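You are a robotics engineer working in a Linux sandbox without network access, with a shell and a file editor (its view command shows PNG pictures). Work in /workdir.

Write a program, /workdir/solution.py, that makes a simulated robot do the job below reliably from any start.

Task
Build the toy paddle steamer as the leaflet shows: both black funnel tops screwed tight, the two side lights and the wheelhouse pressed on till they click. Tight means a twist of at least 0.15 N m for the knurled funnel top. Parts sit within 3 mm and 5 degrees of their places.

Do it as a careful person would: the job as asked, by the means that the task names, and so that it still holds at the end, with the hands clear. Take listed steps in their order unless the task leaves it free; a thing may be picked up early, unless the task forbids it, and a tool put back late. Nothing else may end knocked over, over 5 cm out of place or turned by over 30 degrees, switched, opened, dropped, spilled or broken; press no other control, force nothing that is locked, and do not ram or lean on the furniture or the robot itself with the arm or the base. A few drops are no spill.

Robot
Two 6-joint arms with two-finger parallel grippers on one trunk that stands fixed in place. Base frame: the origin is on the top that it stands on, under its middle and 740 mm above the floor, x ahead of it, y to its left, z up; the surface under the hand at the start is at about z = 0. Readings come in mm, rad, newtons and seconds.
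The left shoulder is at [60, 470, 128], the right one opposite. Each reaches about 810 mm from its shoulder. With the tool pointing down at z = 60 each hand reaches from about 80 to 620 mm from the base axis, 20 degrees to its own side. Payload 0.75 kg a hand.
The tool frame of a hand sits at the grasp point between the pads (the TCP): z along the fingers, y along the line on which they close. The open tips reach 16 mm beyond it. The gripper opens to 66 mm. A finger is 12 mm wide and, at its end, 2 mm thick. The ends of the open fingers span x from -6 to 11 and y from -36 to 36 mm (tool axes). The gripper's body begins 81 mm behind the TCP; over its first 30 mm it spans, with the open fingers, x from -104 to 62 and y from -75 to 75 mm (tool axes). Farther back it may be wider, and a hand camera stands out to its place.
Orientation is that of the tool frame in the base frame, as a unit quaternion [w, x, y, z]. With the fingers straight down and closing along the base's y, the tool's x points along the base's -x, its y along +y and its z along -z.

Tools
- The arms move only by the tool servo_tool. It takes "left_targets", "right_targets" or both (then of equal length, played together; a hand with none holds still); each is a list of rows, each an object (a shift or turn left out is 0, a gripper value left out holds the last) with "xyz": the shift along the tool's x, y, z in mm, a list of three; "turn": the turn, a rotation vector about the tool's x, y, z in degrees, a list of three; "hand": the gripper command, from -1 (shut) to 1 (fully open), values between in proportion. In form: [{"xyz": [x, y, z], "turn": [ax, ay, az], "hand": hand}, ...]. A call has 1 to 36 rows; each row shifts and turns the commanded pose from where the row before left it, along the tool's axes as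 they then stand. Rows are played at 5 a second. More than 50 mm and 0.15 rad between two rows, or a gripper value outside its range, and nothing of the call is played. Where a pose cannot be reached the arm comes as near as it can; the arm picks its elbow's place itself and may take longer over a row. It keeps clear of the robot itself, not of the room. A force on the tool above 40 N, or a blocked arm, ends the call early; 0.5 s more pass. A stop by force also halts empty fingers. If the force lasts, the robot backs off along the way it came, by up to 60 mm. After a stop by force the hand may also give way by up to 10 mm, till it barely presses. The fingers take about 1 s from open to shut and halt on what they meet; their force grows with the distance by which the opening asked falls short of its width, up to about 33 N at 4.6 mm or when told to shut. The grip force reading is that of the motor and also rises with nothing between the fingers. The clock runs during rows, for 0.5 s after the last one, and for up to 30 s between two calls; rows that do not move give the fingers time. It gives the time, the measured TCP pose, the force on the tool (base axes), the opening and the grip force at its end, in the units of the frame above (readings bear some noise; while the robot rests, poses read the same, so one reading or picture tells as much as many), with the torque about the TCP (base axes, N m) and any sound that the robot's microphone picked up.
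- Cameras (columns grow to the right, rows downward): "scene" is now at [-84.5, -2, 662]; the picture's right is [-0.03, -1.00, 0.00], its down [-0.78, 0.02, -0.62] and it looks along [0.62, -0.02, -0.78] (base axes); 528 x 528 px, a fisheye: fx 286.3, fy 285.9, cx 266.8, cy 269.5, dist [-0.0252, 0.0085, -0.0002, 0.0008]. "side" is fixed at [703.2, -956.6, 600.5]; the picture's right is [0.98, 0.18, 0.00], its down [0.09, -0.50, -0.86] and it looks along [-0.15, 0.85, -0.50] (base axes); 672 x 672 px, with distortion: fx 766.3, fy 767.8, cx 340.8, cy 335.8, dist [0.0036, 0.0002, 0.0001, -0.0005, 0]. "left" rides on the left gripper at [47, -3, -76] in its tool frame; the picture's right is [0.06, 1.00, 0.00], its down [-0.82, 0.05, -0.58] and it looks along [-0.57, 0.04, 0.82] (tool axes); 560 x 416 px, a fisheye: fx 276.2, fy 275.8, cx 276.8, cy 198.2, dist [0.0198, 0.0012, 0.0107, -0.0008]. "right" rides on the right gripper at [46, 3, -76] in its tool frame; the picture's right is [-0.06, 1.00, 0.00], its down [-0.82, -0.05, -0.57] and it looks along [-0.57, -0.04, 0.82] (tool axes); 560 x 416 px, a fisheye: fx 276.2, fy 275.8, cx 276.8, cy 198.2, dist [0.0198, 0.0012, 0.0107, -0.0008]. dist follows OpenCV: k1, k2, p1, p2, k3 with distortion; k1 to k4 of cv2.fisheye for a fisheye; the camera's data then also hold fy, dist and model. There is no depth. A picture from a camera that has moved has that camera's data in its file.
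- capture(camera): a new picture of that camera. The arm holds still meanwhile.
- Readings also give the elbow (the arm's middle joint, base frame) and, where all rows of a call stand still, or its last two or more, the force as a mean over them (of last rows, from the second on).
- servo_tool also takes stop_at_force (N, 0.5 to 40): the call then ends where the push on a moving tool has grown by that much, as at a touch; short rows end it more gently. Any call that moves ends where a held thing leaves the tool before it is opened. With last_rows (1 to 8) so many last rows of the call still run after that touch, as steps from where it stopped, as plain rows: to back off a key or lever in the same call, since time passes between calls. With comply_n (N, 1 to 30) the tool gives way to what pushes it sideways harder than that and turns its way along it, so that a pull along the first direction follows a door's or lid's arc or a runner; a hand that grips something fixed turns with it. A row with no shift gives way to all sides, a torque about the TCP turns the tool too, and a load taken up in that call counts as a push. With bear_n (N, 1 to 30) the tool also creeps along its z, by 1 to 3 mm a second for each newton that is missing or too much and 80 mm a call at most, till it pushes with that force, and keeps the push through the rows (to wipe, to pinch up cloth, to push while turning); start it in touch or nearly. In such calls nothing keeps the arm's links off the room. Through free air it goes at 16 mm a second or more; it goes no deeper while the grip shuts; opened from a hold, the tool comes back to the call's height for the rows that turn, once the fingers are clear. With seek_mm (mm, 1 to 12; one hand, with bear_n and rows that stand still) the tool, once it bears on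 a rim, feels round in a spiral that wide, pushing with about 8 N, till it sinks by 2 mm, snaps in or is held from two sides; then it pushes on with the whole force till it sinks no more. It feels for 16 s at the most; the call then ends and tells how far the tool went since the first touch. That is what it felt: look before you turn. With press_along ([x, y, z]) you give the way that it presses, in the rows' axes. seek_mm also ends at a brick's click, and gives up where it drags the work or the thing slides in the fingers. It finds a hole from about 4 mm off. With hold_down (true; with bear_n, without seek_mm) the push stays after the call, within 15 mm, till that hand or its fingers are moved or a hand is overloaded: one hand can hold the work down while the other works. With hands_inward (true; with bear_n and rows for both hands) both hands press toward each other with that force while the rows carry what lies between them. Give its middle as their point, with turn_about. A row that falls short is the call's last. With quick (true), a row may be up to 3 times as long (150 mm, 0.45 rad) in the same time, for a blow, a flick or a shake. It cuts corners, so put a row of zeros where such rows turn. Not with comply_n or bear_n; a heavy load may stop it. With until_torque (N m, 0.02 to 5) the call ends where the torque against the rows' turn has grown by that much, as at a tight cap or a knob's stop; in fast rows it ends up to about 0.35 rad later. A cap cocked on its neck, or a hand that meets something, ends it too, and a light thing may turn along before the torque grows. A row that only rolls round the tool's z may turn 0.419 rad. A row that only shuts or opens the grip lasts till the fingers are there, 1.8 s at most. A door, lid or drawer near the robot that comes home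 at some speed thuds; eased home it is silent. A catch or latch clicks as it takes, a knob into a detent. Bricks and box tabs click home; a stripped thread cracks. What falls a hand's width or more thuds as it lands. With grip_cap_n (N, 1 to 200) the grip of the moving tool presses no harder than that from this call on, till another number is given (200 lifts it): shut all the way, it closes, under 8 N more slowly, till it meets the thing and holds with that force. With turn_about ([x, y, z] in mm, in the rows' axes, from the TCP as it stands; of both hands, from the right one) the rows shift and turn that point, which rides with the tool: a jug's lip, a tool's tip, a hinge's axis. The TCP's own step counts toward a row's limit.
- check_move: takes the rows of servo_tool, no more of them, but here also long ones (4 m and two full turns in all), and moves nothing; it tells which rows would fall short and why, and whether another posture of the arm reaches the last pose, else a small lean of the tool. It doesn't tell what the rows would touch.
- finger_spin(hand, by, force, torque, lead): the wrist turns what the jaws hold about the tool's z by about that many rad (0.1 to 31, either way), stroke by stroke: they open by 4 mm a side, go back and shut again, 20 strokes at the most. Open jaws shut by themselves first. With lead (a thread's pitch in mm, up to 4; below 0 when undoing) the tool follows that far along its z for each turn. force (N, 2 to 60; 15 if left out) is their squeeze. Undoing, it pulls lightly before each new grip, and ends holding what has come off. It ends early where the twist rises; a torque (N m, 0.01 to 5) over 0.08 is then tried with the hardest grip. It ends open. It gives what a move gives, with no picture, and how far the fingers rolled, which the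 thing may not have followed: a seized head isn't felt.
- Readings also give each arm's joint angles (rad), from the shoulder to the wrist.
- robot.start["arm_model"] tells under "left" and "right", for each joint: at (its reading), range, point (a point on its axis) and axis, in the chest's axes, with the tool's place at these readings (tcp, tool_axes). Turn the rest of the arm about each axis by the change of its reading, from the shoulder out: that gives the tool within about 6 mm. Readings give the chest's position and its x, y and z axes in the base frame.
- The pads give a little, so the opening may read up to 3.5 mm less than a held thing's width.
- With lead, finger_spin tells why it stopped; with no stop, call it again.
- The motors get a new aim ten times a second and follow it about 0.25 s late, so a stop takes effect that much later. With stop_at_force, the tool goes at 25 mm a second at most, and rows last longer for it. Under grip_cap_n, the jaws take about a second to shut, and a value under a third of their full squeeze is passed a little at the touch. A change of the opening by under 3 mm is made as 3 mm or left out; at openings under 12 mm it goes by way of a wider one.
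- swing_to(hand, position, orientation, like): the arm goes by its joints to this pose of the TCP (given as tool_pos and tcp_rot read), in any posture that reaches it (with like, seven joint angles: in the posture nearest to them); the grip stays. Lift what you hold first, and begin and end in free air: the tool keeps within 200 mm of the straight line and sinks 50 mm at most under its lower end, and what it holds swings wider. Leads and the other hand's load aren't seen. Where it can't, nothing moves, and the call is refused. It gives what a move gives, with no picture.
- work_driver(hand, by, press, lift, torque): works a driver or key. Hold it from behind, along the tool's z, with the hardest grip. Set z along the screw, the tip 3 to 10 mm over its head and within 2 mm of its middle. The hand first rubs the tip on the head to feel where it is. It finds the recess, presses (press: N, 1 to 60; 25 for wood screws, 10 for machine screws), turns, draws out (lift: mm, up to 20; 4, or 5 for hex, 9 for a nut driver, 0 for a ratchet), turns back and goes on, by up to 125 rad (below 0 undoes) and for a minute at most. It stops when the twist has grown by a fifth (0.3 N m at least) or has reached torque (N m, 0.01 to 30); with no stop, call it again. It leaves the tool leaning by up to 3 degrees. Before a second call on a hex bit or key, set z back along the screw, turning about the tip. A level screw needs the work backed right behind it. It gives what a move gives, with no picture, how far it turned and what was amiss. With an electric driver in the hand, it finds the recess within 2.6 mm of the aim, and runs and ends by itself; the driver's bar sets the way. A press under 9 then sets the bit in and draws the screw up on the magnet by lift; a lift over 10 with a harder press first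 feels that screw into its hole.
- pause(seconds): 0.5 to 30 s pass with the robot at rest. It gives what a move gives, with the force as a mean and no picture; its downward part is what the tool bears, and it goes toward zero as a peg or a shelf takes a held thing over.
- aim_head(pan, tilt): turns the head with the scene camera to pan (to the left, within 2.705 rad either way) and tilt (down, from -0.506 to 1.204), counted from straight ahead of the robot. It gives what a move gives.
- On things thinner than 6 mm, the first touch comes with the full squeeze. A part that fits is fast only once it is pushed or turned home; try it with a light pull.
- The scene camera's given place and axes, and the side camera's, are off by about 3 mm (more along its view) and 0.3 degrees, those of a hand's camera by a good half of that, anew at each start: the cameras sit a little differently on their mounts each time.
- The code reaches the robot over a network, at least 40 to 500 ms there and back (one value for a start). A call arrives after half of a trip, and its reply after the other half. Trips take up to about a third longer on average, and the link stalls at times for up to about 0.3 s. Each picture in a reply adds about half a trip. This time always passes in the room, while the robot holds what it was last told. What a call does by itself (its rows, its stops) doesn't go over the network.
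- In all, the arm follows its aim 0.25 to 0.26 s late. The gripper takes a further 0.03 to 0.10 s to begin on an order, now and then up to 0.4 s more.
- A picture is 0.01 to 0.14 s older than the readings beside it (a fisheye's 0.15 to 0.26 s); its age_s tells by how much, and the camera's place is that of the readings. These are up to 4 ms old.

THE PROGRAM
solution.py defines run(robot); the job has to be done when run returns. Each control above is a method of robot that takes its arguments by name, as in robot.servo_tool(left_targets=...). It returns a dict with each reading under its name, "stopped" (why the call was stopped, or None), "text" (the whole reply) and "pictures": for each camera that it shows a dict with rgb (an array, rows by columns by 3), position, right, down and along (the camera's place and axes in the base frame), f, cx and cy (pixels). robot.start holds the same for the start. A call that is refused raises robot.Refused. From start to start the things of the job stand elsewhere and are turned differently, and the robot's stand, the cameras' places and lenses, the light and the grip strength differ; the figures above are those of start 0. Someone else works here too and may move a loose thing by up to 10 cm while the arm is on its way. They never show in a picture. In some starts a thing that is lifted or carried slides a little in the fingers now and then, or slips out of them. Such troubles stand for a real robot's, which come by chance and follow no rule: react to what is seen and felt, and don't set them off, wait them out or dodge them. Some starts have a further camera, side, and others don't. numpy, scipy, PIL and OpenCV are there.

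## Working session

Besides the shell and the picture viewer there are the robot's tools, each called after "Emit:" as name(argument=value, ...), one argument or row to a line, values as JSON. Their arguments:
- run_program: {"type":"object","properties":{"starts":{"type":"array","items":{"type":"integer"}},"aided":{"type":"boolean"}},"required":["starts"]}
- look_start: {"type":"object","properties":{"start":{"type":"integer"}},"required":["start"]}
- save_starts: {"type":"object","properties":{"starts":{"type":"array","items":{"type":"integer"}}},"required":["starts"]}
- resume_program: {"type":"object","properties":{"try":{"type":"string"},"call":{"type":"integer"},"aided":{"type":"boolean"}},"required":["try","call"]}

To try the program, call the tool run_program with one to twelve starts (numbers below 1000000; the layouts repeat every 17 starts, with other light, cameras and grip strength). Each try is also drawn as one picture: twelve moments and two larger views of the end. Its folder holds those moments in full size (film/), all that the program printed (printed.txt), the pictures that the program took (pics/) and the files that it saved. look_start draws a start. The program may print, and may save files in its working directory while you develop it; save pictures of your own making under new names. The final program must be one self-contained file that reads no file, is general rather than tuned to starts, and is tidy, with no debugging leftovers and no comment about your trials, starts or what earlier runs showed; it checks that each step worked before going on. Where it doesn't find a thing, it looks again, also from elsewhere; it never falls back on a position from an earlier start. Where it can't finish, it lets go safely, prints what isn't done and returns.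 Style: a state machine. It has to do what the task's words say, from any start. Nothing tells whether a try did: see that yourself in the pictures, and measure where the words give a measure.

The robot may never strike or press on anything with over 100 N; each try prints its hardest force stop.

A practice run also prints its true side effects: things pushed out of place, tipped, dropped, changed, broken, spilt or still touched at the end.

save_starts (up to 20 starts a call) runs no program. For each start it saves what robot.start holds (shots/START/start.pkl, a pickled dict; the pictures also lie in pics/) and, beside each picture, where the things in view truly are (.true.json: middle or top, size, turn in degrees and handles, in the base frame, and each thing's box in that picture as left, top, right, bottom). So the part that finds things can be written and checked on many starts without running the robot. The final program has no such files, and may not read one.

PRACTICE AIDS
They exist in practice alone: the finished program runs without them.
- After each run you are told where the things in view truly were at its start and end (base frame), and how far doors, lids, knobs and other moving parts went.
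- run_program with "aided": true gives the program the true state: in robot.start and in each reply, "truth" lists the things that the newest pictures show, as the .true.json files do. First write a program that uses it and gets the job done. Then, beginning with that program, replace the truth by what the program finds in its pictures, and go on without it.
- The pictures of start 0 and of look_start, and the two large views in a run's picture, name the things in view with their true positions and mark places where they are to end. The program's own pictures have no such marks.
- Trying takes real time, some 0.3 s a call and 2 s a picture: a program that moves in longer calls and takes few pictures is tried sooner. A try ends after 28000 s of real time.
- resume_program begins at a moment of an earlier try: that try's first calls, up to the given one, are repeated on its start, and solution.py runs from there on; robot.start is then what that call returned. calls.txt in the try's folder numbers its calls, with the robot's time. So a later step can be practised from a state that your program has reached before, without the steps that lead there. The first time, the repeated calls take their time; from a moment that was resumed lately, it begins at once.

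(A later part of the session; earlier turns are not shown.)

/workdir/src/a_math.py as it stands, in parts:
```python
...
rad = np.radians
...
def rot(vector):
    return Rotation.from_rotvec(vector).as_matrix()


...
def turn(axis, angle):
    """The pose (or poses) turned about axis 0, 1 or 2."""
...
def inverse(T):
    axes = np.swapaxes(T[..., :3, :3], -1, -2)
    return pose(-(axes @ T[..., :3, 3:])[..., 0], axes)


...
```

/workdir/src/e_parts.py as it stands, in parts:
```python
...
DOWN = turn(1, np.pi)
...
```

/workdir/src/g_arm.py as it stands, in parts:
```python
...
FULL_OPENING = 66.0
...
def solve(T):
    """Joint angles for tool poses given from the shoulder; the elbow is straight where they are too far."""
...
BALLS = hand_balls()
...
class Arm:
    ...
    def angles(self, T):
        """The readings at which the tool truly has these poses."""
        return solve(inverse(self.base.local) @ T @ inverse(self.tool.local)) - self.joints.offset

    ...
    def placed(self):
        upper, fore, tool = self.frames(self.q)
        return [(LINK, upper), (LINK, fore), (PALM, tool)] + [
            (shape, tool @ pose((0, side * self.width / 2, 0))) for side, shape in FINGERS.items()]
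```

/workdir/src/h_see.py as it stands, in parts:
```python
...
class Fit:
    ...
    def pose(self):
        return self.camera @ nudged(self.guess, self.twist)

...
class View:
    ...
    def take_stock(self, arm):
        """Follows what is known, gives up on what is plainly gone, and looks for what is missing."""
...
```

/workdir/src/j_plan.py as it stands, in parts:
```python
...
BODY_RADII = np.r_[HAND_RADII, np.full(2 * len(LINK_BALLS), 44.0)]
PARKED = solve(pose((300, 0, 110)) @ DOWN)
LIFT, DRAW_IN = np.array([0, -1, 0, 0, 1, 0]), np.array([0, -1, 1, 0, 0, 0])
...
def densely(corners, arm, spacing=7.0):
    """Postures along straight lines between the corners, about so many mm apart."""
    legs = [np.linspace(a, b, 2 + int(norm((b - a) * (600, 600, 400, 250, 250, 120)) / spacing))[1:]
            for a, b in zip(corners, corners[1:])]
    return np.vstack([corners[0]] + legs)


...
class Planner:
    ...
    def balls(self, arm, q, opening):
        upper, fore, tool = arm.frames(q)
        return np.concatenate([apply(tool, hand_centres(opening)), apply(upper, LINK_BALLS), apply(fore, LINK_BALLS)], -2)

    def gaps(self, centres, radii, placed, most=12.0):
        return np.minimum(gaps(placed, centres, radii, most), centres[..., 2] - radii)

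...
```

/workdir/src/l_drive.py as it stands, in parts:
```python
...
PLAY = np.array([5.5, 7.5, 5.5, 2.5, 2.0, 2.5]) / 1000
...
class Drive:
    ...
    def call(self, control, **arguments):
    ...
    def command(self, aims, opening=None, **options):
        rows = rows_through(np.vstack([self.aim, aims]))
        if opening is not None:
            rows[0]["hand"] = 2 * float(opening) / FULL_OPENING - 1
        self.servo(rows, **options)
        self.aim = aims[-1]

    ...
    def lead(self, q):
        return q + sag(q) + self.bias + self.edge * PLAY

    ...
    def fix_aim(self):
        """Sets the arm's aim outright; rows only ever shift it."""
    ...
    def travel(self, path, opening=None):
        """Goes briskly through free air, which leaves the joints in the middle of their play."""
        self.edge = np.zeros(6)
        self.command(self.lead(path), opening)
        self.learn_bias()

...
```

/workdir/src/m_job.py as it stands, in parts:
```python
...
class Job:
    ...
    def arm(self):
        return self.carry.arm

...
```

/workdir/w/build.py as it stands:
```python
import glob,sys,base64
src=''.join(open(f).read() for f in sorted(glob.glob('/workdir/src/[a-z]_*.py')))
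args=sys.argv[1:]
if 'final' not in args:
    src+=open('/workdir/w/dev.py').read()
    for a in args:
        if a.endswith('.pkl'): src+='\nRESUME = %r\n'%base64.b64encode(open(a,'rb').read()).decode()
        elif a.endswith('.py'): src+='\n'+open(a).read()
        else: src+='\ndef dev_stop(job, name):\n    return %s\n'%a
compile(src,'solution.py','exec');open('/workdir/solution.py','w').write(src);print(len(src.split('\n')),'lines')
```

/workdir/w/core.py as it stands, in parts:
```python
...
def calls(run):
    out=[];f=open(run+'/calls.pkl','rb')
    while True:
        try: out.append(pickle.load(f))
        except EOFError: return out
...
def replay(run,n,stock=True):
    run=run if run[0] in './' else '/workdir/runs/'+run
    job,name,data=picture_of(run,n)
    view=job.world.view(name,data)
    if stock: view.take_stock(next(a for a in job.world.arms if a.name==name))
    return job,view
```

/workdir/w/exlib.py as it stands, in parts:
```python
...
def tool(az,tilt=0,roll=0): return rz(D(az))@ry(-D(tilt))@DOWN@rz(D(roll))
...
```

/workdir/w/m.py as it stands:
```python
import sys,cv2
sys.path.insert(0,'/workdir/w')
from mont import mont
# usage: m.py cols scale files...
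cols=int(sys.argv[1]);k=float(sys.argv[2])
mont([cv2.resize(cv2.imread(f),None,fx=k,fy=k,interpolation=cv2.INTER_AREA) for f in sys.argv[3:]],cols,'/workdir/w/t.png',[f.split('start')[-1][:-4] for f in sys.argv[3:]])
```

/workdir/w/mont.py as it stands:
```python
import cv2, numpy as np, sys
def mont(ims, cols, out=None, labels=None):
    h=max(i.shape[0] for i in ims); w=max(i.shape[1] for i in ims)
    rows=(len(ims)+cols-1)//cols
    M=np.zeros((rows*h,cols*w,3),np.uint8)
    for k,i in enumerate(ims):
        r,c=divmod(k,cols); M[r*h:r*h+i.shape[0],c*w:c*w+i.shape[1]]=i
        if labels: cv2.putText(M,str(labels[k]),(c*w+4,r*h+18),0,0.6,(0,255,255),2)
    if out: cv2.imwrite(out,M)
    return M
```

```bash
cd /workdir/runs; grep -v travel 008_start0/dev.txt | cut -c1-170 | awk '/look/{print substr($0,1,110);next}{print}' | head -150
```

```text
[0 0] SURVEY boiler try 0
[10 20]   look v001 right hull:0.76 bigtray:0.42 roof:0.82 boiler:0.59 +['boiler', 'roof']
[13 26]   look v002 right hull:0.65 roof:0.90 boiler:0.62 bigtray:0.27! paddlew:0.63 +['paddle wheel']
[16 31]   look v003 right hull:0.76 roof:0.80 paddlew:0.44 boiler:0.43 bigtray:0.45
[19 37]   look v004 right hull:0.80 roof:0.78 paddlew:0.60 boiler:0.47 bigtray:0.42
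[22 44]   look v005 right roof:0.57 bigtray:0.58 deck:0.77 cabin:0.79 +['cabin', 'deck']
[26 53]   look v006 left hull:0.67 smalltr:0.52 captain:0.60 wheelho:0.77 redligh:0.77 greenli:0.76 sailor:0.5
[29 58]   look v007 left hull:0.57 wheelho:0.70 afttop:0.94 liferin:0.70 foretop:0.93 sailor:0.56 captain:0.23
[32 62]   look v008 left hull:0.77 mast:0.62 aftfunn:0.61 wheelho:0.72 afttop:0.94 sailor:0.69 foretop:0.95 li
[32 62] CHOOSE boiler try 0
[32 62]   course (15, [array([536., -33., 143.]), array([368., -45.,  83.])]) cost now 34.4 0.4s
[32 62] TOW boiler try 1
[32 62]   towing hull right cost 1.7 lean 20 griptilt 20 w 9.1 at [514. -16.  61.] stop None (15, [array([536., -33., 143.]), array([368., -45.,  83.])])
[36 70]   look v009 right hull:0.66 foretop:0.96 liferin:0.55 smalltr:0.53
[37 73]     slide r by [  9.4   9.  -38.3] off [-0.9  0.4 -1.4] ang 3 F [-11.6 -11.7  -1. ]
[38 74]     slide r by [  4.6   4.6 -15.5] off [ 1.5 -0.   1.6] ang 8 F [-12.6 -13.8  -0.7]
[39 75]     slide r by [-1.5  0.  -1.6] off [-1.1 -0.3 -0.9] ang 8 F [-2.1 -3.4 -1.9]
[40 76]     slide r by [1.1 0.3 0.9] off [ 0.1 -0.3 -0.8] ang 5 F [-0.9 -2.4 -0.6]
[41 78]     fingers 0.0 -> 8.3
[44 89]     slide r by [-9.   0.4  1.5] off [-2.1 -1.7 -1.7] ang 11 F [8.4 9.5 0.7]
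[45 90]     fingers 19.0 -> 19.6
[46 92]     slide r by [-14.5   1.9  42.5] off [-8.7  3.6 -4.1] ang 21 F [ 1.7  1.4 -3.5]
[48 93]   look v010 right hull:0.12! aftfunn:0.84 forefun:0.62 deck:0.23! bigtray:0.62 smalltr:0.14! -['hull']
[48 93] CHOOSE boiler try 0
[51 98]   look v011 right mast:0.47 paddlew:0.28! forefun:0.63 aftfunn:0.40! captain:0.44 sailor:0.37! wheelho
[55 106]   look v012 left paddlew:0.35! aftfunn:0.72 captain:0.39! sailor:0.69 foretop:0.97 liferin:0.55 bigtr
[59 113]   look v013 right deck:0.26! roof:0.62 cabin:0.74 paddlew:0.46 boiler:0.23! aftfunn:0.37! bigtray:0.3
[63 122]   look v014 left 
[67 131]   look v015 right paddlew:0.54 cabin:0.80 roof:0.67 boiler:0.73 aftfunn:0.44! captain:0.51 sailor:0.6
[71 139]   look v016 left deck:0.41! forefun:0.50 aftfunn:0.61 paddlew:0.46 wheelho:0.67 captain:0.49 sailor:0
[75 147]   look v017 right forefun:0.64 aftfunn:0.70 captain:0.59 foretop:0.98 smalltr:0.56 bigtray:0.36!
[78 152]   look v018 right deck:0.63 roof:0.80 cabin:0.83 boiler:0.77 mast:0.42 forefun:0.40! aftfunn:0.59 big
[82 160]   look v019 left mast:0.57 aftfunn:0.33! forefun:0.19! paddlew:0.39! wheelho:0.67 captain:0.48 sailor
[85 163]   look v020 left paddlew:0.35! cabin:0.59 roof:0.55 afttop:0.94 aftfunn:0.31! foretop:0.94 liferin:0.
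[88 167]   look v021 left deck:0.60 paddlew:0.30! cabin:0.79 roof:0.60 boiler:0.57 bigtray:0.55
[91 174]   look v022 left mast:0.27! aftfunn:0.43 wheelho:0.25! captain:0.31! sailor:0.13! afttop:0.39! smallt
[94 181]   look v023 left deck:0.51 roof:0.55 boiler:0.42! bigtray:0.44
[97 185]   look v024 left aftfunn:0.54 foretop:0.94 liferin:0.83 paddlew:0.39! sailor:0.60 captain:0.67 deck:0
[101 192]   look v025 right roof:0.72 cabin:0.90 paddlew:0.58 boiler:0.45 aftfunn:0.67 bigtray:0.32 smalltr:0.
[104 196]   look v026 right forefun:0.68 aftfunn:0.67 captain:0.50 sailor:0.77 smalltr:0.38
[107 201]   look v027 right deck:0.57 roof:0.77 cabin:0.89 paddlew:0.48 boiler:0.53 bigtray:0.63 smalltr:0.63
[110 205]   look v028 right deck:0.42 roof:0.72 cabin:0.86 paddlew:0.53 aftfunn:0.66 boiler:0.59 captain:0.59 
[114 216]   look v029 left mast:0.07! wheelho:0.00!
[118 227]   look v030 right deck:0.72 roof:0.77 cabin:0.83 paddlew:0.52 boiler:0.48 bigtray:0.64
[121 231]   look v031 right paddlew:0.59 forefun:0.70 aftfunn:0.63 captain:0.56 smalltr:0.44 bigtray:0.29!
[124 235]   look v032 right deck:0.53 roof:0.65 paddlew:0.62 boiler:0.54 captain:0.49 sailor:0.73 bigtray:0.52
[128 243]   look v033 left roof:0.67 cabin:0.78 aftfunn:0.53 paddlew:0.37! boiler:0.44 captain:0.49 sailor:0.7
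[132 250]   look v034 right deck:0.48 roof:0.81 paddlew:0.46 boiler:0.36! bigtray:0.59 smalltr:0.42
[136 257]   look v035 left afttop:0.93 wheelho:0.72 liferin:0.61 foretop:0.93 greenli:0.71 redligh:0.83 smallt
[140 264]   look v036 right forefun:0.71 aftfunn:0.80 captain:0.54 smalltr:0.54
[143 268]   look v037 right cabin:0.85 roof:0.83 deck:0.65 paddlew:0.51 boiler:0.65 mast:0.53 aftfunn:0.50 big
[146 275]   look v038 right deck:0.68 roof:0.77 bigtray:0.65
[150 282]   look v039 left mast:0.32! forefun:0.60 aftfunn:0.37! wheelho:0.45 afttop:0.37! captain:0.53 sailor
[153 286]   look v040 left aftfunn:0.45 forefun:0.68 wheelho:0.69 afttop:0.93 foretop:0.94 captain:0.27! lifer
[153 286]   course None cost now 2.4 0.0s
[153 286] INSPECT boiler try 1
[157 293]   look v041 right roof:0.85 cabin:0.88 hull:0.55 paddlew:0.52 boiler:0.51 bigtray:0.54
[157 293]   plan boiler right cost 1.1 lean 1 griptilt 0 w 28.0 at [ 534. -278.   48.] stop None 0.7s
[157 293] TAKE boiler try 1
[160 297]   look v042 right roof:0.74 cabin:0.95 paddlew:0.60 boiler:0.77 hull:0.45! bigtray:0.62
[161 299]     slide r by [  0.3   2.1 -26.2] off [-0.5  3.7 -2.8] ang 7 F [-2.5 -1.9  2.3]
[162 300]     slide r by [ 0.5 -3.7  2.8] off [-1.7 -0.1 -4. ] ang 14 F [10.2  4.6 -1.1]
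[163 301]     slide r by [1.7 0.1 4. ] off [ 0.  -0.3 -3. ] ang 6 F [ 6.7  3.9 -2.6]
[164 302]     slide r by [ -0.    0.4 -15. ] off [ 2.1 -0.7  5.5] ang 10 F [ 1.7 -0.9  3.2]
[165 303]     slide r by [-2.1  0.7 -5.5] off [0.3 0.9 1. ] ang 7 F [1.6 0.4 4. ]
[166 304]     fingers 0.0 -> 26.5
[167 306]     slide r by [-0. -0. 25.] off [-2.1 -0.2 -7.2] ang 22 F [ 0.8 -0.1 -6.1]
[167 306] INSERT boiler try 1
[171 318]   look v043 right hull:0.51 boiler:0.41!
[172 320]     slide r by [ -1.5   0.5 -15.5] off [ 0.1  0.8 -1.6] ang 8 F [0.8 0.5 3.4]
[174 321]   look v044 right hull:0.48
[175 322]     slide r by [ 0.  -0.8 -1.5] off [-0.6 -1.3 -2.8] ang 9 F [ -7.2 -10.2  -0.9]
[176 323]     slide r by [0.6 1.3 2.8] off [-0.4  2.6  3.6] ang 6 F [-6.1 -7.8 -2.1]
[177 324]     slide r by [ 0.4 -2.6 -3.6] off [-0.9  1.6 -1.7] ang 7 F [ 7.3 11.7  3.7]
[178 325]     slide r by [ 0.9 -1.6  1.7] off [ 0.3 -2.6 -1.5] ang 8 F [-3.3 -4.5 -3.4]
[179 326]     slide r by [-0.3  2.6  1.5] off [-1.  -1.  -0.4] ang 6 F [-3.8 -4.3 -3.1]
[180 327]     slide r by [1.  1.  0.4] off [1.6 0.5 2.5] ang 8 F [-4.7 -6.1 -2.6]
[181 328]     slide r by [-1.6 -0.5 -2.5] off [ 0.4 -0.4  0.4] ang 3 F [0.3 1.6 3.3]
[182 329]     slide r by [-0.4  0.4 -9.9] off [0.7 0.8 0. ] ang 4 F [0.3 1.  2.7] touch
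[183 330]     slide r by [ -0.7  -0.8 -14. ] off [1.2 1.1 7.7] ang 8 F [ 2.4  5.5 13.3] touch
[184 332]     slide r by [-1.2 -1.1 -7.7] off [1.1 1.1 7.7] ang 10 F [-5.9 -7.1  9.9] touch
[184 332] RELEASE boiler try 1
[185 333]     fingers 37.0 -> 37.5
[186 335]     slide r by [ 0.4 -0.4 45. ] off [-0.8 -0.9 -8.1] ang 16 F [ 1.9  1.4 -5.3]
[188 336]   look v045 right hull:0.47 boiler:0.80 forefun:0.48
[188 336]   seat [('boiler', array([ 0.3, -0.5,  7.6]), 0.4)]
[188 336] CHOOSE paddle wheel try 0
[188 336]   course None cost now 2.4 0.0s
[188 336] INSPECT paddle wheel try 1
[191 343]   look v046 right cabin:0.87 paddlew:0.61 bigtray:0.37
[191 343]   plan paddle wheel right cost 0.9 lean 10 griptilt 100 w 46.0 at [ 628. -282.   30.] stop None 0.4s
[191 343] TAKE paddle wheel try 1
[194 346]   look v047 right cabin:0.75 paddlew:0.65 roof:0.79 bigtray:0.60
[195 348]     slide r by [  3.    4.4 -29.7] off [-0.1  3.1 -0.8] ang 8 F [-3.7 -1.1  3.1]
[196 349]     slide r by [ 0.1 -3.1  0.8] off [-0.3 -0.  -8.8] ang 6 F [18.7  6.6 -2.2]
[197 350]     slide r by [0.3 0.  8.8] off [ 0.2 -0.4 -0.6] ang 7 F [ 0.8 -0.8 -4.6]
[198 352]     slide r by [  2.8   1.1 -17.1] off [1.7 1.5 8.4] ang 14 F [1.2 0.2 2.9]
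[199 353]     slide r by [-1.7 -1.5 -8.4] off [-2.  -0.2 -3.8] ang 8 F [-15.6  -5.5  -0.1]
[200 354]     slide r by [2.  0.2 3.8] off [ 0.1 -0.3 -1.2] ang 5 F [-10.2  -3.7  -1. ]
[201 355]     fingers 0.0 -> 45.5
[202 357]     slide r by [-0. -0. 25.] off [-0.7 -0.2 -6. ] ang 8 F [ 1.2 -0.6 -5.4]
[202 357] INSERT paddle wheel try 1
[205 364]   look v048 right hull:0.57 paddlew:0.62 boiler:0.68 bigtray:0.42
[206 366]     slide r by [ -5.1  -1.  -18. ] off [4.3 4.1 9.5] ang 29 F [ 1.2 -1.  13.6]
[207 367]     slide r by [-4.3 -4.1 -9.5] off [0.6 2.1 2.7] ang 10 F [ 0.4 -0.1  9.5]
[208 368]     slide r by [-0.6 -2.1 -2.7] off [-0.6  1.1  1. ] ang 2 F [-1.8  0.6 12.5]
[210 369]   look v049 right hull:0.21! paddlew:0.49 boiler:0.29! bigtray:0.47 -['boiler', 'hull']
[210 369] SETBACK the boat is not where it was
[210 369] RECOVER paddle wheel try 1
[210 369] FINISH paddle wheel try 1
[212 375] END [('boiler', array([ 0.3, -0.6,  7. ]), 0.7)]
```

```bash
cd /workdir/runs; python ../w/m.py 3 0.55 008_start0/v009.jpg 008_start0/v010.jpg 008_start0/v043.jpg 008_start0/v045.jpg 008_start0/v048.jpg 008_start0/v049.jpg; grep -A12 "TOW" 008_start0/dev.txt | grep travel | cut -c1-200; tail -22 008_start3/dev.txt | cut -c1-200
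```

```text
[33 66]     travel l 4 at [362. 467. 238.] q [ -1 -20 177   1 158   0] off [-1.5 -0.6 -3. ] bias [ 9 -5 -8 -5  1  5]
[34 69]     travel r 15 at [501. -30. 115.] q [ 76  75  82   9 118 -19] off [-3.2 -1.8 11.9] bias [ 5 10 -9  2 -2 -5]
[43 88]     travel r 42 at [380. -18.  59.] q [107  66 118 -32 115 128] off [ 8.9 -0.4 -3.5] bias [15 -6  5  6  0  5]
[35 67]     slide r by [  2.    5.  -16.5] off [-0.3  0.2 -1.6] ang 6 F [-14.7 -12.7  -2.9]
[36 68]     fingers 0.0 -> 8.4
[38 81]     travel r 54 at [358. -12.  58.] q [113  81  92 -35 148 182] off [ 1.9 -2.6 -3.2] bias [  6   4 -10   1   1  10]
[39 82]     slide r by [-2.   2.7  1.1] off [-0.5  1.1 -0.8] ang 8 F [-0.8 -3.8 -0.8]
[40 83]     fingers 18.9 -> 18.2
[41 85]     slide r by [-12.3   9.4  42.2] off [-2.7  1.5  0.3] ang 5 F [ -6.3 -18.7  -3.1]
[43 86]   look v009 right hull:0.06! paddlew:0.34! boiler:0.10! smalltr:0.32! -['hull']
[43 86] CHOOSE boiler try 0
[44 90]     travel r 14 at [334. -41. 217.] q [102  43 101  -1 153   4] off [-0.8  4.6 -5.3] bias [ -5 -15   7   0  -4  -5]
[46 92]   look v010 right mast:0.48 aftfunn:0.62 forefun:0.38! foretop:0.79 wheelho:0.64 captain:0.58 smalltr:0.48 bigtray:0.25!
[47 95]     travel r 13 at [ 359. -470.  239.] q [  0 -20 175   0 158   0] off [ 0.2 -0.   0.7] bias [ -6 -12   6   2  -2  -7]
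[48 98]     travel l 12 at [393.  35. 214.] q [-98  52  91  19 146 -38] off [-1.5  2.1  3.8] bias [  2  11 -12   1  -6  -4]
[50 100]   look v011 left deck:0.47 cabin:0.80 paddlew:0.52 foretop:0.94 wheelho:0.76 captain:0.82 bigtray:0.53 smalltr:0.43
[51 103]     travel l 12 at [372. 470. 236.] q [  1 -17 174   1 157   0] off [ 7.4  3.2 -3.5] bias [-3 -6 -4 -4  6 -2]
[52 107]     travel r 13 at [ 337. -179.  221.] q [ 82  13 143   0 155 -67] off [-3.1 -8.6  0.8] bias [  2  12 -25   0   6  -7]
[54 108]   look v012 right paddlew:0.55 boiler:0.61 mast:0.45 aftfunn:0.63 forefun:0.42! bigtray:0.52 smalltr:0.49
[54 108] SETBACK no free path
[54 108] RECOVER boiler try 1
[54 108] FINISH boiler try 1
[55 110]     travel l 1 at [366. 469. 240.] q [  1 -19 175   0 158   0] off [ 1.7  1.7 -0.1] bias [ -9 -10   0  -2   6  -3]
[56 114]     travel r 12 at [ 367. -467.  238.] q [  1 -17 172   0 159  -1] off [7.8 2.8 0.9] bias [-8 -9  0  3  2 -1]
[56 114] END []
```

View /workdir/w/t.png

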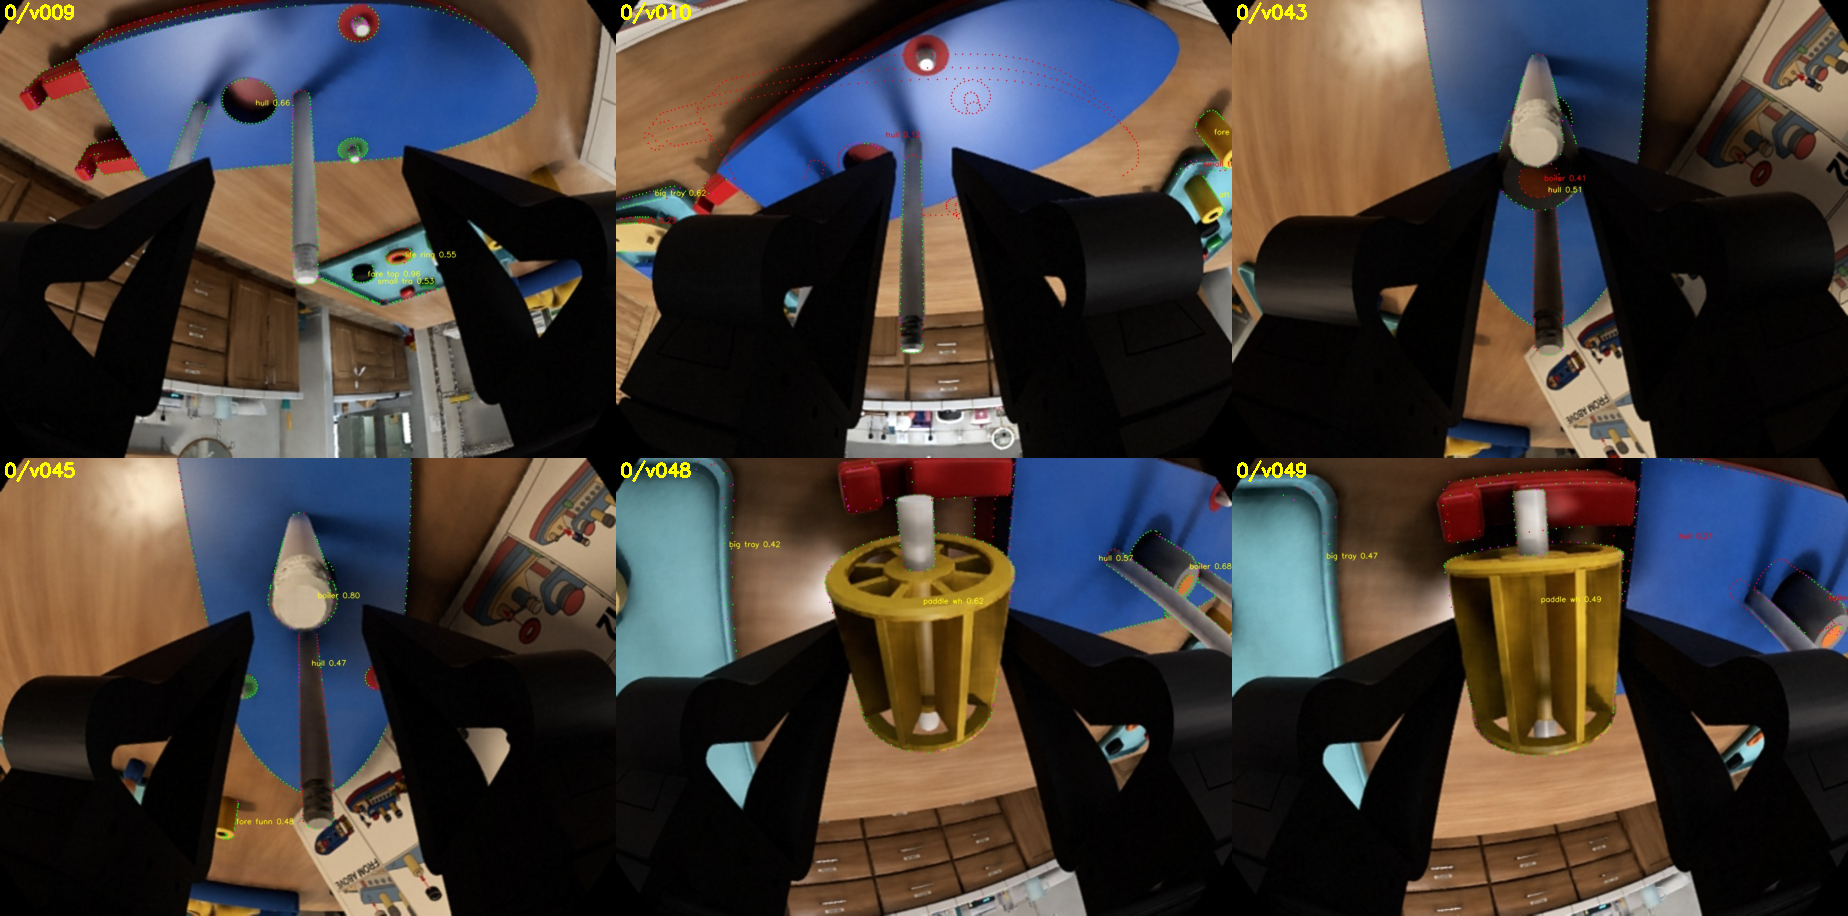

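```bash
cd /workdir/w; cat > t.py <<'E'
from core import *
for n in (47,48,49):
    job,v=replay('008_start0',n,False);w=job.world;arm=w.arms[1];H=inverse(w.hull.pose())
    wh=w.things['paddle wheel']
    print(n,'tool in hull',(H@arm.tool.pose())[:3].round(2).tolist())
    if n>47:
        print(' wheel before',(H@wh.pose())[:3,3],(H@wh.pose())[:3,2], 'in tool',wh.local[:3,3],wh.local[:3,2])
        v.take_stock(arm);H=inverse(w.hull.pose())
        print(' wheel after',(H@wh.pose())[:3,3],(H@wh.pose())[:3,2], 'in tool',wh.local[:3,3],wh.local[:3,2])
        c=job.planner.balls(arm,arm.q,arm.width);g=gaps([w.hull.placed()],c,BODY_RADII)
        print(' gap',g.min(),BALLS[g.argmin()])
print(w.hull.pose())
E
python t.py; sed -n 1,400p ../runs/008_start0/dev.txt | grep -A3 "INSERT paddle" | cut -c1-200; ls ../runs/008_start0/film
```

```text
47 tool in hull [[0.35, 0.93, -0.05, -311.16], [0.92, -0.36, -0.17, -145.79], [-0.18, 0.01, -0.98, 77.66]]
48 tool in hull [[0.04, 0.97, 0.25, -130.64], [0.98, 0.01, -0.2, -8.45], [-0.2, 0.26, -0.95, 63.23]]
 wheel before [-129.86   -5.16   59.97] [-0.   -1.    0.02] in tool [ 3.9  -0.06  2.62] [-0.98 -0.01  0.18]
 wheel after [-129.58   -4.94   60.55] [-0.   -1.    0.01] in tool [3.52 0.09 1.93] [-0.98 -0.01  0.19]
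 gap 14.590528771716123 [-2.45 -1.52 11.    1.   -1.  ]
49 tool in hull [[0.04, 0.97, 0.25, -128.4], [0.98, 0.01, -0.19, -2.56], [-0.18, 0.25, -0.95, 46.11]]
 wheel before [-127.7     0.54   43.66] [ 0. -1. -0.] in tool [3.52 0.09 1.93] [-0.98 -0.01  0.19]
 wheel after [-127.71    1.63   43.65] [-0.05 -0.97  0.23] in tool [4.57 0.09 1.73] [-1.   -0.   -0.05]
 gap 11.63394343418651 [8.53 3.26 5.   2.12 1.  ]
[[ -0.34  -0.94   0.   378.77]
 [  0.94  -0.34  -0.   -44.64]
 [  0.     0.     1.     0.34]
 [  0.     0.     0.     1.  ]]
[202 357] INSERT paddle wheel try 1
[203 363]     travel r 27 at [ 431. -164.   64.] q [ 60  34 171  30  81   9] off [ 5.5  0.8 11.7] bias [ 3 10 -5  4  0  0]
[205 364]   look v048 right hull:0.57 paddlew:0.62 boiler:0.68 bigtray:0.42
[206 366]     slide r by [ -5.1  -1.  -18. ] off [4.3 4.1 9.5] ang 29 F [ 1.2 -1.  13.6]
00_0s.png
01_15s.png
02_43s.png
03_62s.png
04_86s.png
05_112s.png
06_138s.png
07_180s.png
08_215s.png
09_256s.png
10_322s.png
11_375s.png
```

View /workdir/runs/008_start0/film.png

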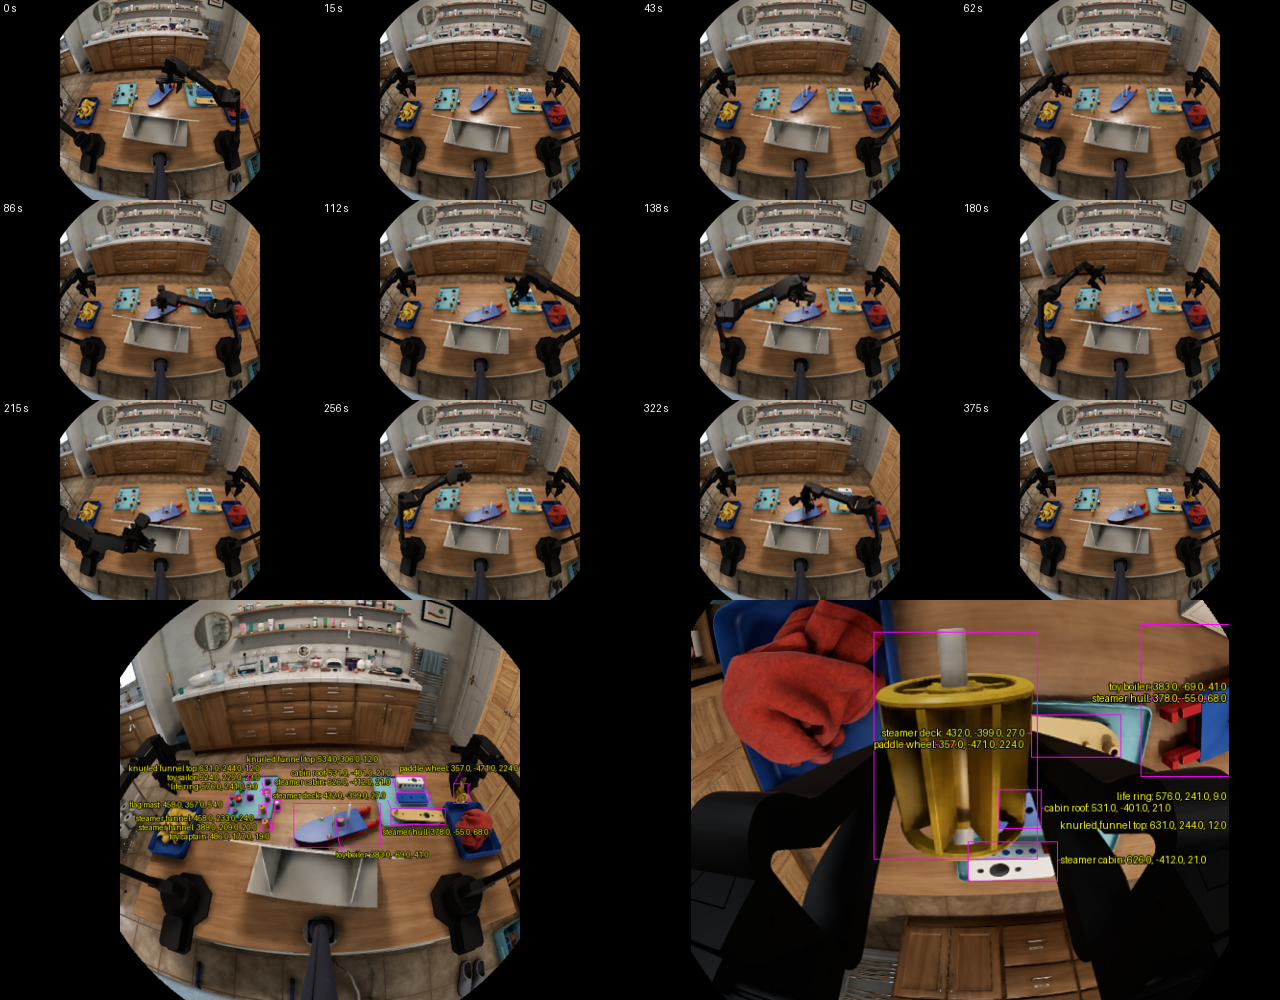

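```bash
cd /workdir/w; cat > jd.py <<'E'
from core import *
def joint_data(run):
    out=[];T={};last={}
    for n,name,k,r in calls(run):
        if 'left_tool_pos' not in r: continue
        for h,s in (('left',1),('right',-1)):
            S=inverse(pose((60,470*s,128)))
            q=solve(S@pose(r[h+'_tool_pos'],Rotation.from_quat(np.roll(r[h+'_tcp_rot'],-1)).as_matrix()))
            if name=='swing_to' and k['hand']==h: T[h]=pose(k['position'],Rotation.from_quat(np.roll(k['orientation'],-1)).as_matrix())
            if name=='finger_spin' or r['stopped']: T.pop(h,None)
            if name=='servo_tool' and h+'_targets' in k and h in T:
                a0=solve(S@T[h])
                for row in k[h+'_targets']: T[h]=T[h]@pose(row.get('xyz',[0,0,0]),rot(rad(row.get('turn',[0,0,0]))))
                out.append(dict(n=n,h=h,rows=len(k[h+'_targets']),a0=a0,aim=solve(S@T[h]),q0=last[h],q=q,F=r[h+'_ft_force']))
            last[h]=q
    return out
if __name__=='__main__':
    import sys
    f=lambda v:' '.join('%4.0f'%x for x in v*1000)
    for d in joint_data('/workdir/runs/'+sys.argv[1]):
        if int(sys.argv[2])<=d['n']<=int(sys.argv[3]): print(d['n'],'%2d'%d['rows'],'daim',f(np.clip(d['aim']-d['a0'],-.999,.999)),'| dq',f(np.clip(d['q']-d['q0'],-.999,.999)),'| e',f(d['aim']-d['q']))
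E
python jd.py 008_start0 158 202
```

```text
158  5 daim   14  534 -663   -7  601  155 | dq   13  531 -644   -7  594  154 | e    7   -2  -24   -0    9    3
161  4 daim    8   40   37    4  -58    6 | dq   11   40   29    1  -59    4 | e    5   -3  -13    3    7    4
162  1 daim  -17  -21    2    0    6   -0 | dq   -5    1    3   -4    8    7 | e   -8  -25  -13    6    6   -3
163  1 daim   -2   -7    0    3   -8  -11 | dq   -4   -1   -1    7   -5  -10 | e   -5  -30  -12    3    3   -3
164  3 daim   13   29   30   -7  -48    8 | dq    0    5   25   -6  -45    3 | e    7   -6   -7    1   -0    2
165  1 daim    1    6    4    7   -2    1 | dq    3    4    9    3  -10    1 | e    6   -3  -12    5    7    1
166  1 daim    0    0    0    0    0    0 | dq    0   -0    2    2   -2    1 | e    6   -3  -14    3    9   -1
167  4 daim    0  -42  -50    2   68    2 | dq   -0   -9  -46    3   76    2 | e    6  -36  -18    2    0   -1
168 36 daim  542  -51 -190    2  244 -999 | dq  546  -83 -193    0  244 -999 | e    2   -4  -15    4   -1   -3
169  6 daim    0  124   -0    0 -126    0 | dq    0  128   -2    0 -123   -1 | e    2   -8  -13    3   -4   -3
172  2 daim    7   23   24    5  -25    5 | dq    2   18   26    4  -35    3 | e    6   -1  -18    5   10    3
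175  1 daim   -0    5   -1   -6    2    2 | dq    0    7    1   -5    5    5 | e    5   -5  -19    4    6   -1
176  1 daim   -1  -18  -14    8   -1   -7 | dq    1   -1  -20    9   10   -4 | e    4  -22  -13    4   -4   -4
177  1 daim  -12   -2   24   -9   -8    6 | dq   -0   -1   20    0  -19   -1 | e   -8  -23   -9   -5    6    4
178  1 daim   -1   -1  -14   -4   11    2 | dq   -2   -3    4  -11    8    3 | e   -7  -21  -27    2    9    4
179  1 daim    1    1   -6   10    0    0 | dq   -0    0   -4   10    2   -0 | e   -6  -20  -29    1    7    4
180  1 daim    1    1   -3   -8   -6    1 | dq    0   -1   -7   -6   -3    1 | e   -5  -17  -25   -1    5    4
181  1 daim    1   17   14    6    5   -0 | dq    0    3    3    2    3    1 | e   -4   -2  -14    3    7    3
182  5 daim    1    7   21   -0  -32   -6 | dq    0   10   16    2  -27    0 | e   -3   -5   -9    0    3   -4
183  3 daim    0   12   27   -5  -38   -0 | dq    1    2   19   -4  -26    1 | e   -4    5   -1   -1   -9   -5
184  2 daim   -0    0   -0    5    0   -0 | dq   -1   -2    3    2   -3   -1 | e   -3    6   -4    2   -6   -3
185  1 daim    0    0    0    0    0    0 | dq   -0   13    3    2   -8   -3 | e   -3   -7   -7   -0    2   -0
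186  7 daim   -2  -40 -117    3  134    4 | dq   -0  -16  -95   -2  127    5 | e   -5  -31  -28    5    8   -1
189 20 daim -607 -212  156  -12 -258  982 | dq -611 -238  156   -7 -256  971 | e   -0   -5  -26   -3    4    9
192  4 daim   15  353 -299  -47  100  366 | dq   10  348 -289  -53   96  369 | e    5    0  -38    3   12    5
195  4 daim  -13   47   28   33  -66  -16 | dq   -1   52    2   31  -48   -5 | e   -7   -8   -7    6   -8   -6
196  1 daim   -4  -25   18    1  -14   -7 | dq   -7   -3   33    5  -33  -13 | e   -4  -30  -23    1   11    0
197  2 daim   12   -8  -20   -9   17    8 | dq    2   -3  -23   -7   27    8 | e    6  -35  -19   -1    1    1
198  4 daim   -1   39   24    7  -46   -8 | dq    0   11   10    5  -42   -4 | e    6   -8   -5    1   -4   -4
199  2 daim   -0    9    4   -7   -2   -0 | dq   -0   13   15   -1   -6   -2 | e    6  -12  -15   -4    0   -1
200  1 daim   -0   -1  -18   -1    6    7 | dq    0    0   -9   -5    1   -0 | e    5  -13  -25   -1    5    6
201  1 daim    0    0    0    0    0    0 | dq    0   -0   -2   -3   -1   -1 | e    5  -13  -23    3    6    7
202  4 daim    0  -34  -51   -3   67   -8 | dq    0  -10  -47    0   65   -1 | e    5  -37  -27   -1    8   -0
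```

```bash
cd /workdir/w; cat > t.py <<'E'
from core import *
for n,name,k,r in calls('../runs/008_start0'):
    if 170<=n<=181 and 'right_tcp_rot' in r: print(n,name,r['right_tool_pos'],r['right_tcp_rot'],r['right_joint angles'])
print(r['text'] if 0 else [c for c in calls('../runs/008_start0') if c[0]==183][0][3]['text'])
E
python t.py
```

```text
170 pause [375.9, -38.9, 101.3] [-0.025, 0.825, -0.565, -0.02] [0.923, 0.639, 0.0, 1.042, 0.042, 1.414, -1.023]
172 servo_tool [374.5, -37.5, 84.3] [-0.021, 0.824, -0.566, -0.022] [0.925, 0.656, 0.0, 1.066, 0.045, 1.379, -1.021]
173 pause [374.3, -37.5, 83.8] [-0.02, 0.824, -0.566, -0.022] [0.925, 0.658, 0.0, 1.068, 0.045, 1.379, -1.021]
175 servo_tool [373.9, -39.3, 79.4] [-0.013, 0.823, -0.568, -0.02] [0.927, 0.665, 0.0, 1.066, 0.04, 1.386, -1.016]
176 servo_tool [374.1, -35.6, 86.0] [-0.019, 0.824, -0.566, -0.024] [0.927, 0.665, 0.0, 1.045, 0.049, 1.396, -1.018]
177 servo_tool [373.6, -36.6, 80.7] [-0.019, 0.824, -0.566, -0.024] [0.927, 0.661, 0.0, 1.07, 0.049, 1.374, -1.019]
178 servo_tool [374.7, -40.6, 80.7] [-0.014, 0.823, -0.567, -0.019] [0.923, 0.66, 0.0, 1.072, 0.04, 1.384, -1.019]
179 servo_tool [373.6, -39.1, 81.9] [-0.015, 0.823, -0.568, -0.024] [0.923, 0.66, 0.0, 1.068, 0.049, 1.386, -1.019]
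180 servo_tool [376.0, -37.7, 84.9] [-0.021, 0.823, -0.568, -0.021] [0.923, 0.66, 0.0, 1.059, 0.044, 1.384, -1.018]
181 servo_tool [374.9, -38.5, 82.7] [-0.017, 0.822, -0.568, -0.022] [0.923, 0.661, 0.0, 1.063, 0.045, 1.384, -1.016]
t: 330.5
left_tool_pos: [362.1, 467.9, 240.3]
left_tcp_rot: [-0.002, -0.003, 1.0, 0.0]
left_ft_force: [3.7, -0.3, 0.3]
left_torque: [0.03, 0.04, 0.06]
left_width: 66.0
left_finger_force: 0.0
left_joint angles: [0.007, -0.185, 0.0, 1.737, 0.0, 1.595, 0.01]
left_elbow: [62.8, 470.0, 434.1]
right_tool_pos: [375.6, -37.2, 66.6]
right_tcp_rot: [-0.021, 0.822, -0.569, -0.021]
right_ft_force: [2.4, 5.5, 13.3]
right_torque: [-0.44, 0.45, -0.04]
right_width: 26.5
right_finger_force: 33.0
right_joint angles: [0.923, 0.672, 0.0, 1.098, 0.045, 1.332, -1.018]
right_elbow: [201.1, -284.0, 326.1]
right joints allow a turn about the tool's z of: [4.014, -1.92]
chest position: [-0.1, -0.0, 128.3]
chest axes: [[1.0, 0.0, 0.0002], [0.0, 1.0, 0.0], [-0.0002, 0.0, 1.0]]
head pan, tilt: [0.0, 0.852]
```

```bash
cd /workdir/w; cat > x1.py <<'E'
def dev_run(job, state):
    rng = np.random.default_rng(1)
    out = []
    for arm, drive in job.drives.items():
        drive.travel(densely([arm.q, arm.q + 0.3 * LIFT, PARKED + 0.15 * LIFT, PARKED], arm, 45)[1:], FULL_OPENING)
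        drive.fix_aim()
    arm = job.world.arms[1]; drive = job.drives[arm]
    for base in (pose((500, -150, 170)) @ turn(2, 0.6) @ turn(1, -0.2) @ DOWN, pose((440, -400, 120)) @ DOWN):
        drive.travel(densely([arm.q, arm.angles(base)], arm, 35)[1:])
        for k in range(36):
            n = (1, 3, 6)[k % 3]
            T = pose(rng.uniform(-3, 3, 3)) @ base
            q = arm.angles(T); q0 = arm.q; a0 = drive.aim
            drive.edge = np.where(np.abs(q - q0) > 0.25 * PLAY, np.sign(q - q0), drive.edge)
            drive.command(np.linspace(drive.aim, drive.lead(q), n + 1)[1:])
            q1, r1 = arm.q, arm.readings
            drive.call("pause", seconds=0.5)
            out.append(dict(n=n, want=q, q0=q0, a0=a0, aim=drive.aim, q1=q1, q=arm.q, r1=r1, r=arm.readings))
            drive.bias = drive.bias + 0.3 * (drive.aim - drive.lead(arm.q))
    pickle.dump(out, open("x1.pkl", "wb"))
E
cd ..; python w/build.py w/x1.py
```

```text
2237 lines
```

Emit:
run_program(
  starts=[0,6],
)

```text
start 0: the program ran to its end; ended at 206 s after 150 calls; force stops 0; side effects: none; picture: runs/009_start0/film.png
truly, at the start (base frame, mm): steamer hull middle [524.0, -23.0, 68.0], turned 143.0 degrees; toy boiler middle [532.0, -278.0, 25.0], turned 90.0 degrees; paddle wheel middle [627.0, -280.0, 27.0], turned 90.0 degrees; steamer deck middle [432.0, -399.0, 27.0], turned 85.0 degrees; steamer cabin middle [626.0, -412.0, 21.0], turned 90.0 degrees; cabin roof middle [531.0, -401.0, 21.0], turned 90.0 degrees; steamer funnel middle [458.0, 233.0, 24.0], turned 90.0 degrees; steamer funnel middle [389.0, 209.0, 20.0], turned 140.0 degrees; life ring middle [576.0, 241.0, 9.0], turned 177.0 degrees; flag mast middle [458.0, 357.0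, 54.0], turned 90.0 degrees; toy captain middle [486.0, 177.0, 19.0], turned -132.0 degrees; toy sailor middle [524.0, 225.0, 23.0], turned -68.0 degrees; knurled funnel top middle [631.0, 244.0, 12.0], turned 57.0 degrees; knurled funnel top middle [534.0, 306.0, 12.0], turned -166.0 degrees; red side light middle [615.0, 361.0, 12.0], turned 22.0 degrees; green side light middle [581.0, 357.0, 12.0], turned 153.0 degrees
truly, at the end (base frame, mm): steamer hull middle [524.0, -23.0, 68.0], turned 143.0 degrees; toy boiler middle [532.0, -278.0, 25.0], turned 90.0 degrees; paddle wheel middle [627.0, -280.0, 27.0], turned 90.0 degrees; steamer deck middle [432.0, -399.0, 27.0], turned 85.0 degrees; steamer cabin middle [626.0, -412.0, 21.0], turned 90.0 degrees; cabin roof middle [531.0, -401.0, 21.0], turned 90.0 degrees; steamer funnel middle [458.0, 233.0, 24.0], turned 90.0 degrees; steamer funnel middle [389.0, 209.0, 20.0], turned 140.0 degrees; life ring middle [576.0, 241.0, 9.0], turned 177.0 degrees; flag mast middle [458.0, 357.0, 54.0], turned 90.0 degrees; toy captain middle [486.0, 177.0, 19.0], turned -132.0 degrees; toy sailor middle [524.0, 225.0, 23.0], turned -68.0 degrees; knurled funnel top middle [631.0, 244.0, 12.0], turned 57.0 degrees; knurled funnel top middle [534.0, 306.0, 12.0], turned -166.0 degrees; red side light middle [615.0, 361.0, 12.0], turned 22.0 degrees; green side light middle [581.0, 357.0, 12.0], turned 153.0 degrees

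start 6: the program ran to its end; ended at 181 s after 150 calls; force stops 0; side effects: none; picture: runs/009_start6/film.png
truly, at the start (base frame, mm): steamer hull middle [492.0, -16.0, 68.0], turned 11.0 degrees; toy boiler middle [552.0, -280.0, 25.0], turned 86.0 degrees; paddle wheel middle [647.0, -288.0, 27.0], turned 86.0 degrees; steamer deck middle [444.0, -343.0, 27.0], turned -99.0 degrees; steamer cabin middle [638.0, -420.0, 21.0], turned 86.0 degrees; cabin roof middle [544.0, -403.0, 21.0], turned 86.0 degrees; steamer funnel middle [370.0, 184.0, 20.0], turned -175.0 degrees; steamer funnel middle [379.0, 254.0, 20.0], turned -125.0 degrees; life ring middle [595.0, 309.0, 9.0], turned -180.0 degrees; flag mast middle [458.0, 357.0, 54.0], turned 90.0 degrees; toy captain middle [500.0, 364.0, 23.0], turned -122.0 degrees; toy sailor middle [590.0, 210.0, 23.0], turned -167.0 degrees; knurled funnel top middle [519.0, 233.0, 12.0], turned 90.0 degrees; knurled funnel top middle [546.0, 174.0, 8.0], turned 29.0 degrees; red side light middle [587.0, 258.0, 12.0], turned -3.0 degrees; green side light middle [665.0, 236.0, 12.0], turned 86.0 degrees
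truly, at the end (base frame, mm): steamer hull middle [492.0, -16.0, 68.0], turned 11.0 degrees; toy boiler middle [552.0, -280.0, 25.0], turned 86.0 degrees; paddle wheel middle [647.0, -288.0, 27.0], turned 86.0 degrees; steamer deck middle [444.0, -343.0, 27.0], turned -99.0 degrees; steamer cabin middle [638.0, -420.0, 21.0], turned 86.0 degrees; cabin roof middle [544.0, -403.0, 21.0], turned 86.0 degrees; steamer funnel middle [370.0, 184.0, 20.0], turned -175.0 degrees; steamer funnel middle [379.0, 254.0, 20.0], turned -125.0 degrees; life ring middle [595.0, 309.0, 9.0], turned -180.0 degrees; flag mast middle [458.0, 357.0, 54.0], turned 90.0 degrees; toy captain middle [500.0, 364.0, 23.0], turned -122.0 degrees; toy sailor middle [590.0, 210.0, 23.0], turned -167.0 degrees; knurled funnel top middle [519.0, 233.0, 12.0], turned 90.0 degrees; knurled funnel top middle [546.0, 174.0, 8.0], turned 29.0 degrees; red side light middle [587.0, 258.0, 12.0], turned -3.0 degrees; green side light middle [665.0, 236.0, 12.0], turned 86.0 degrees
```

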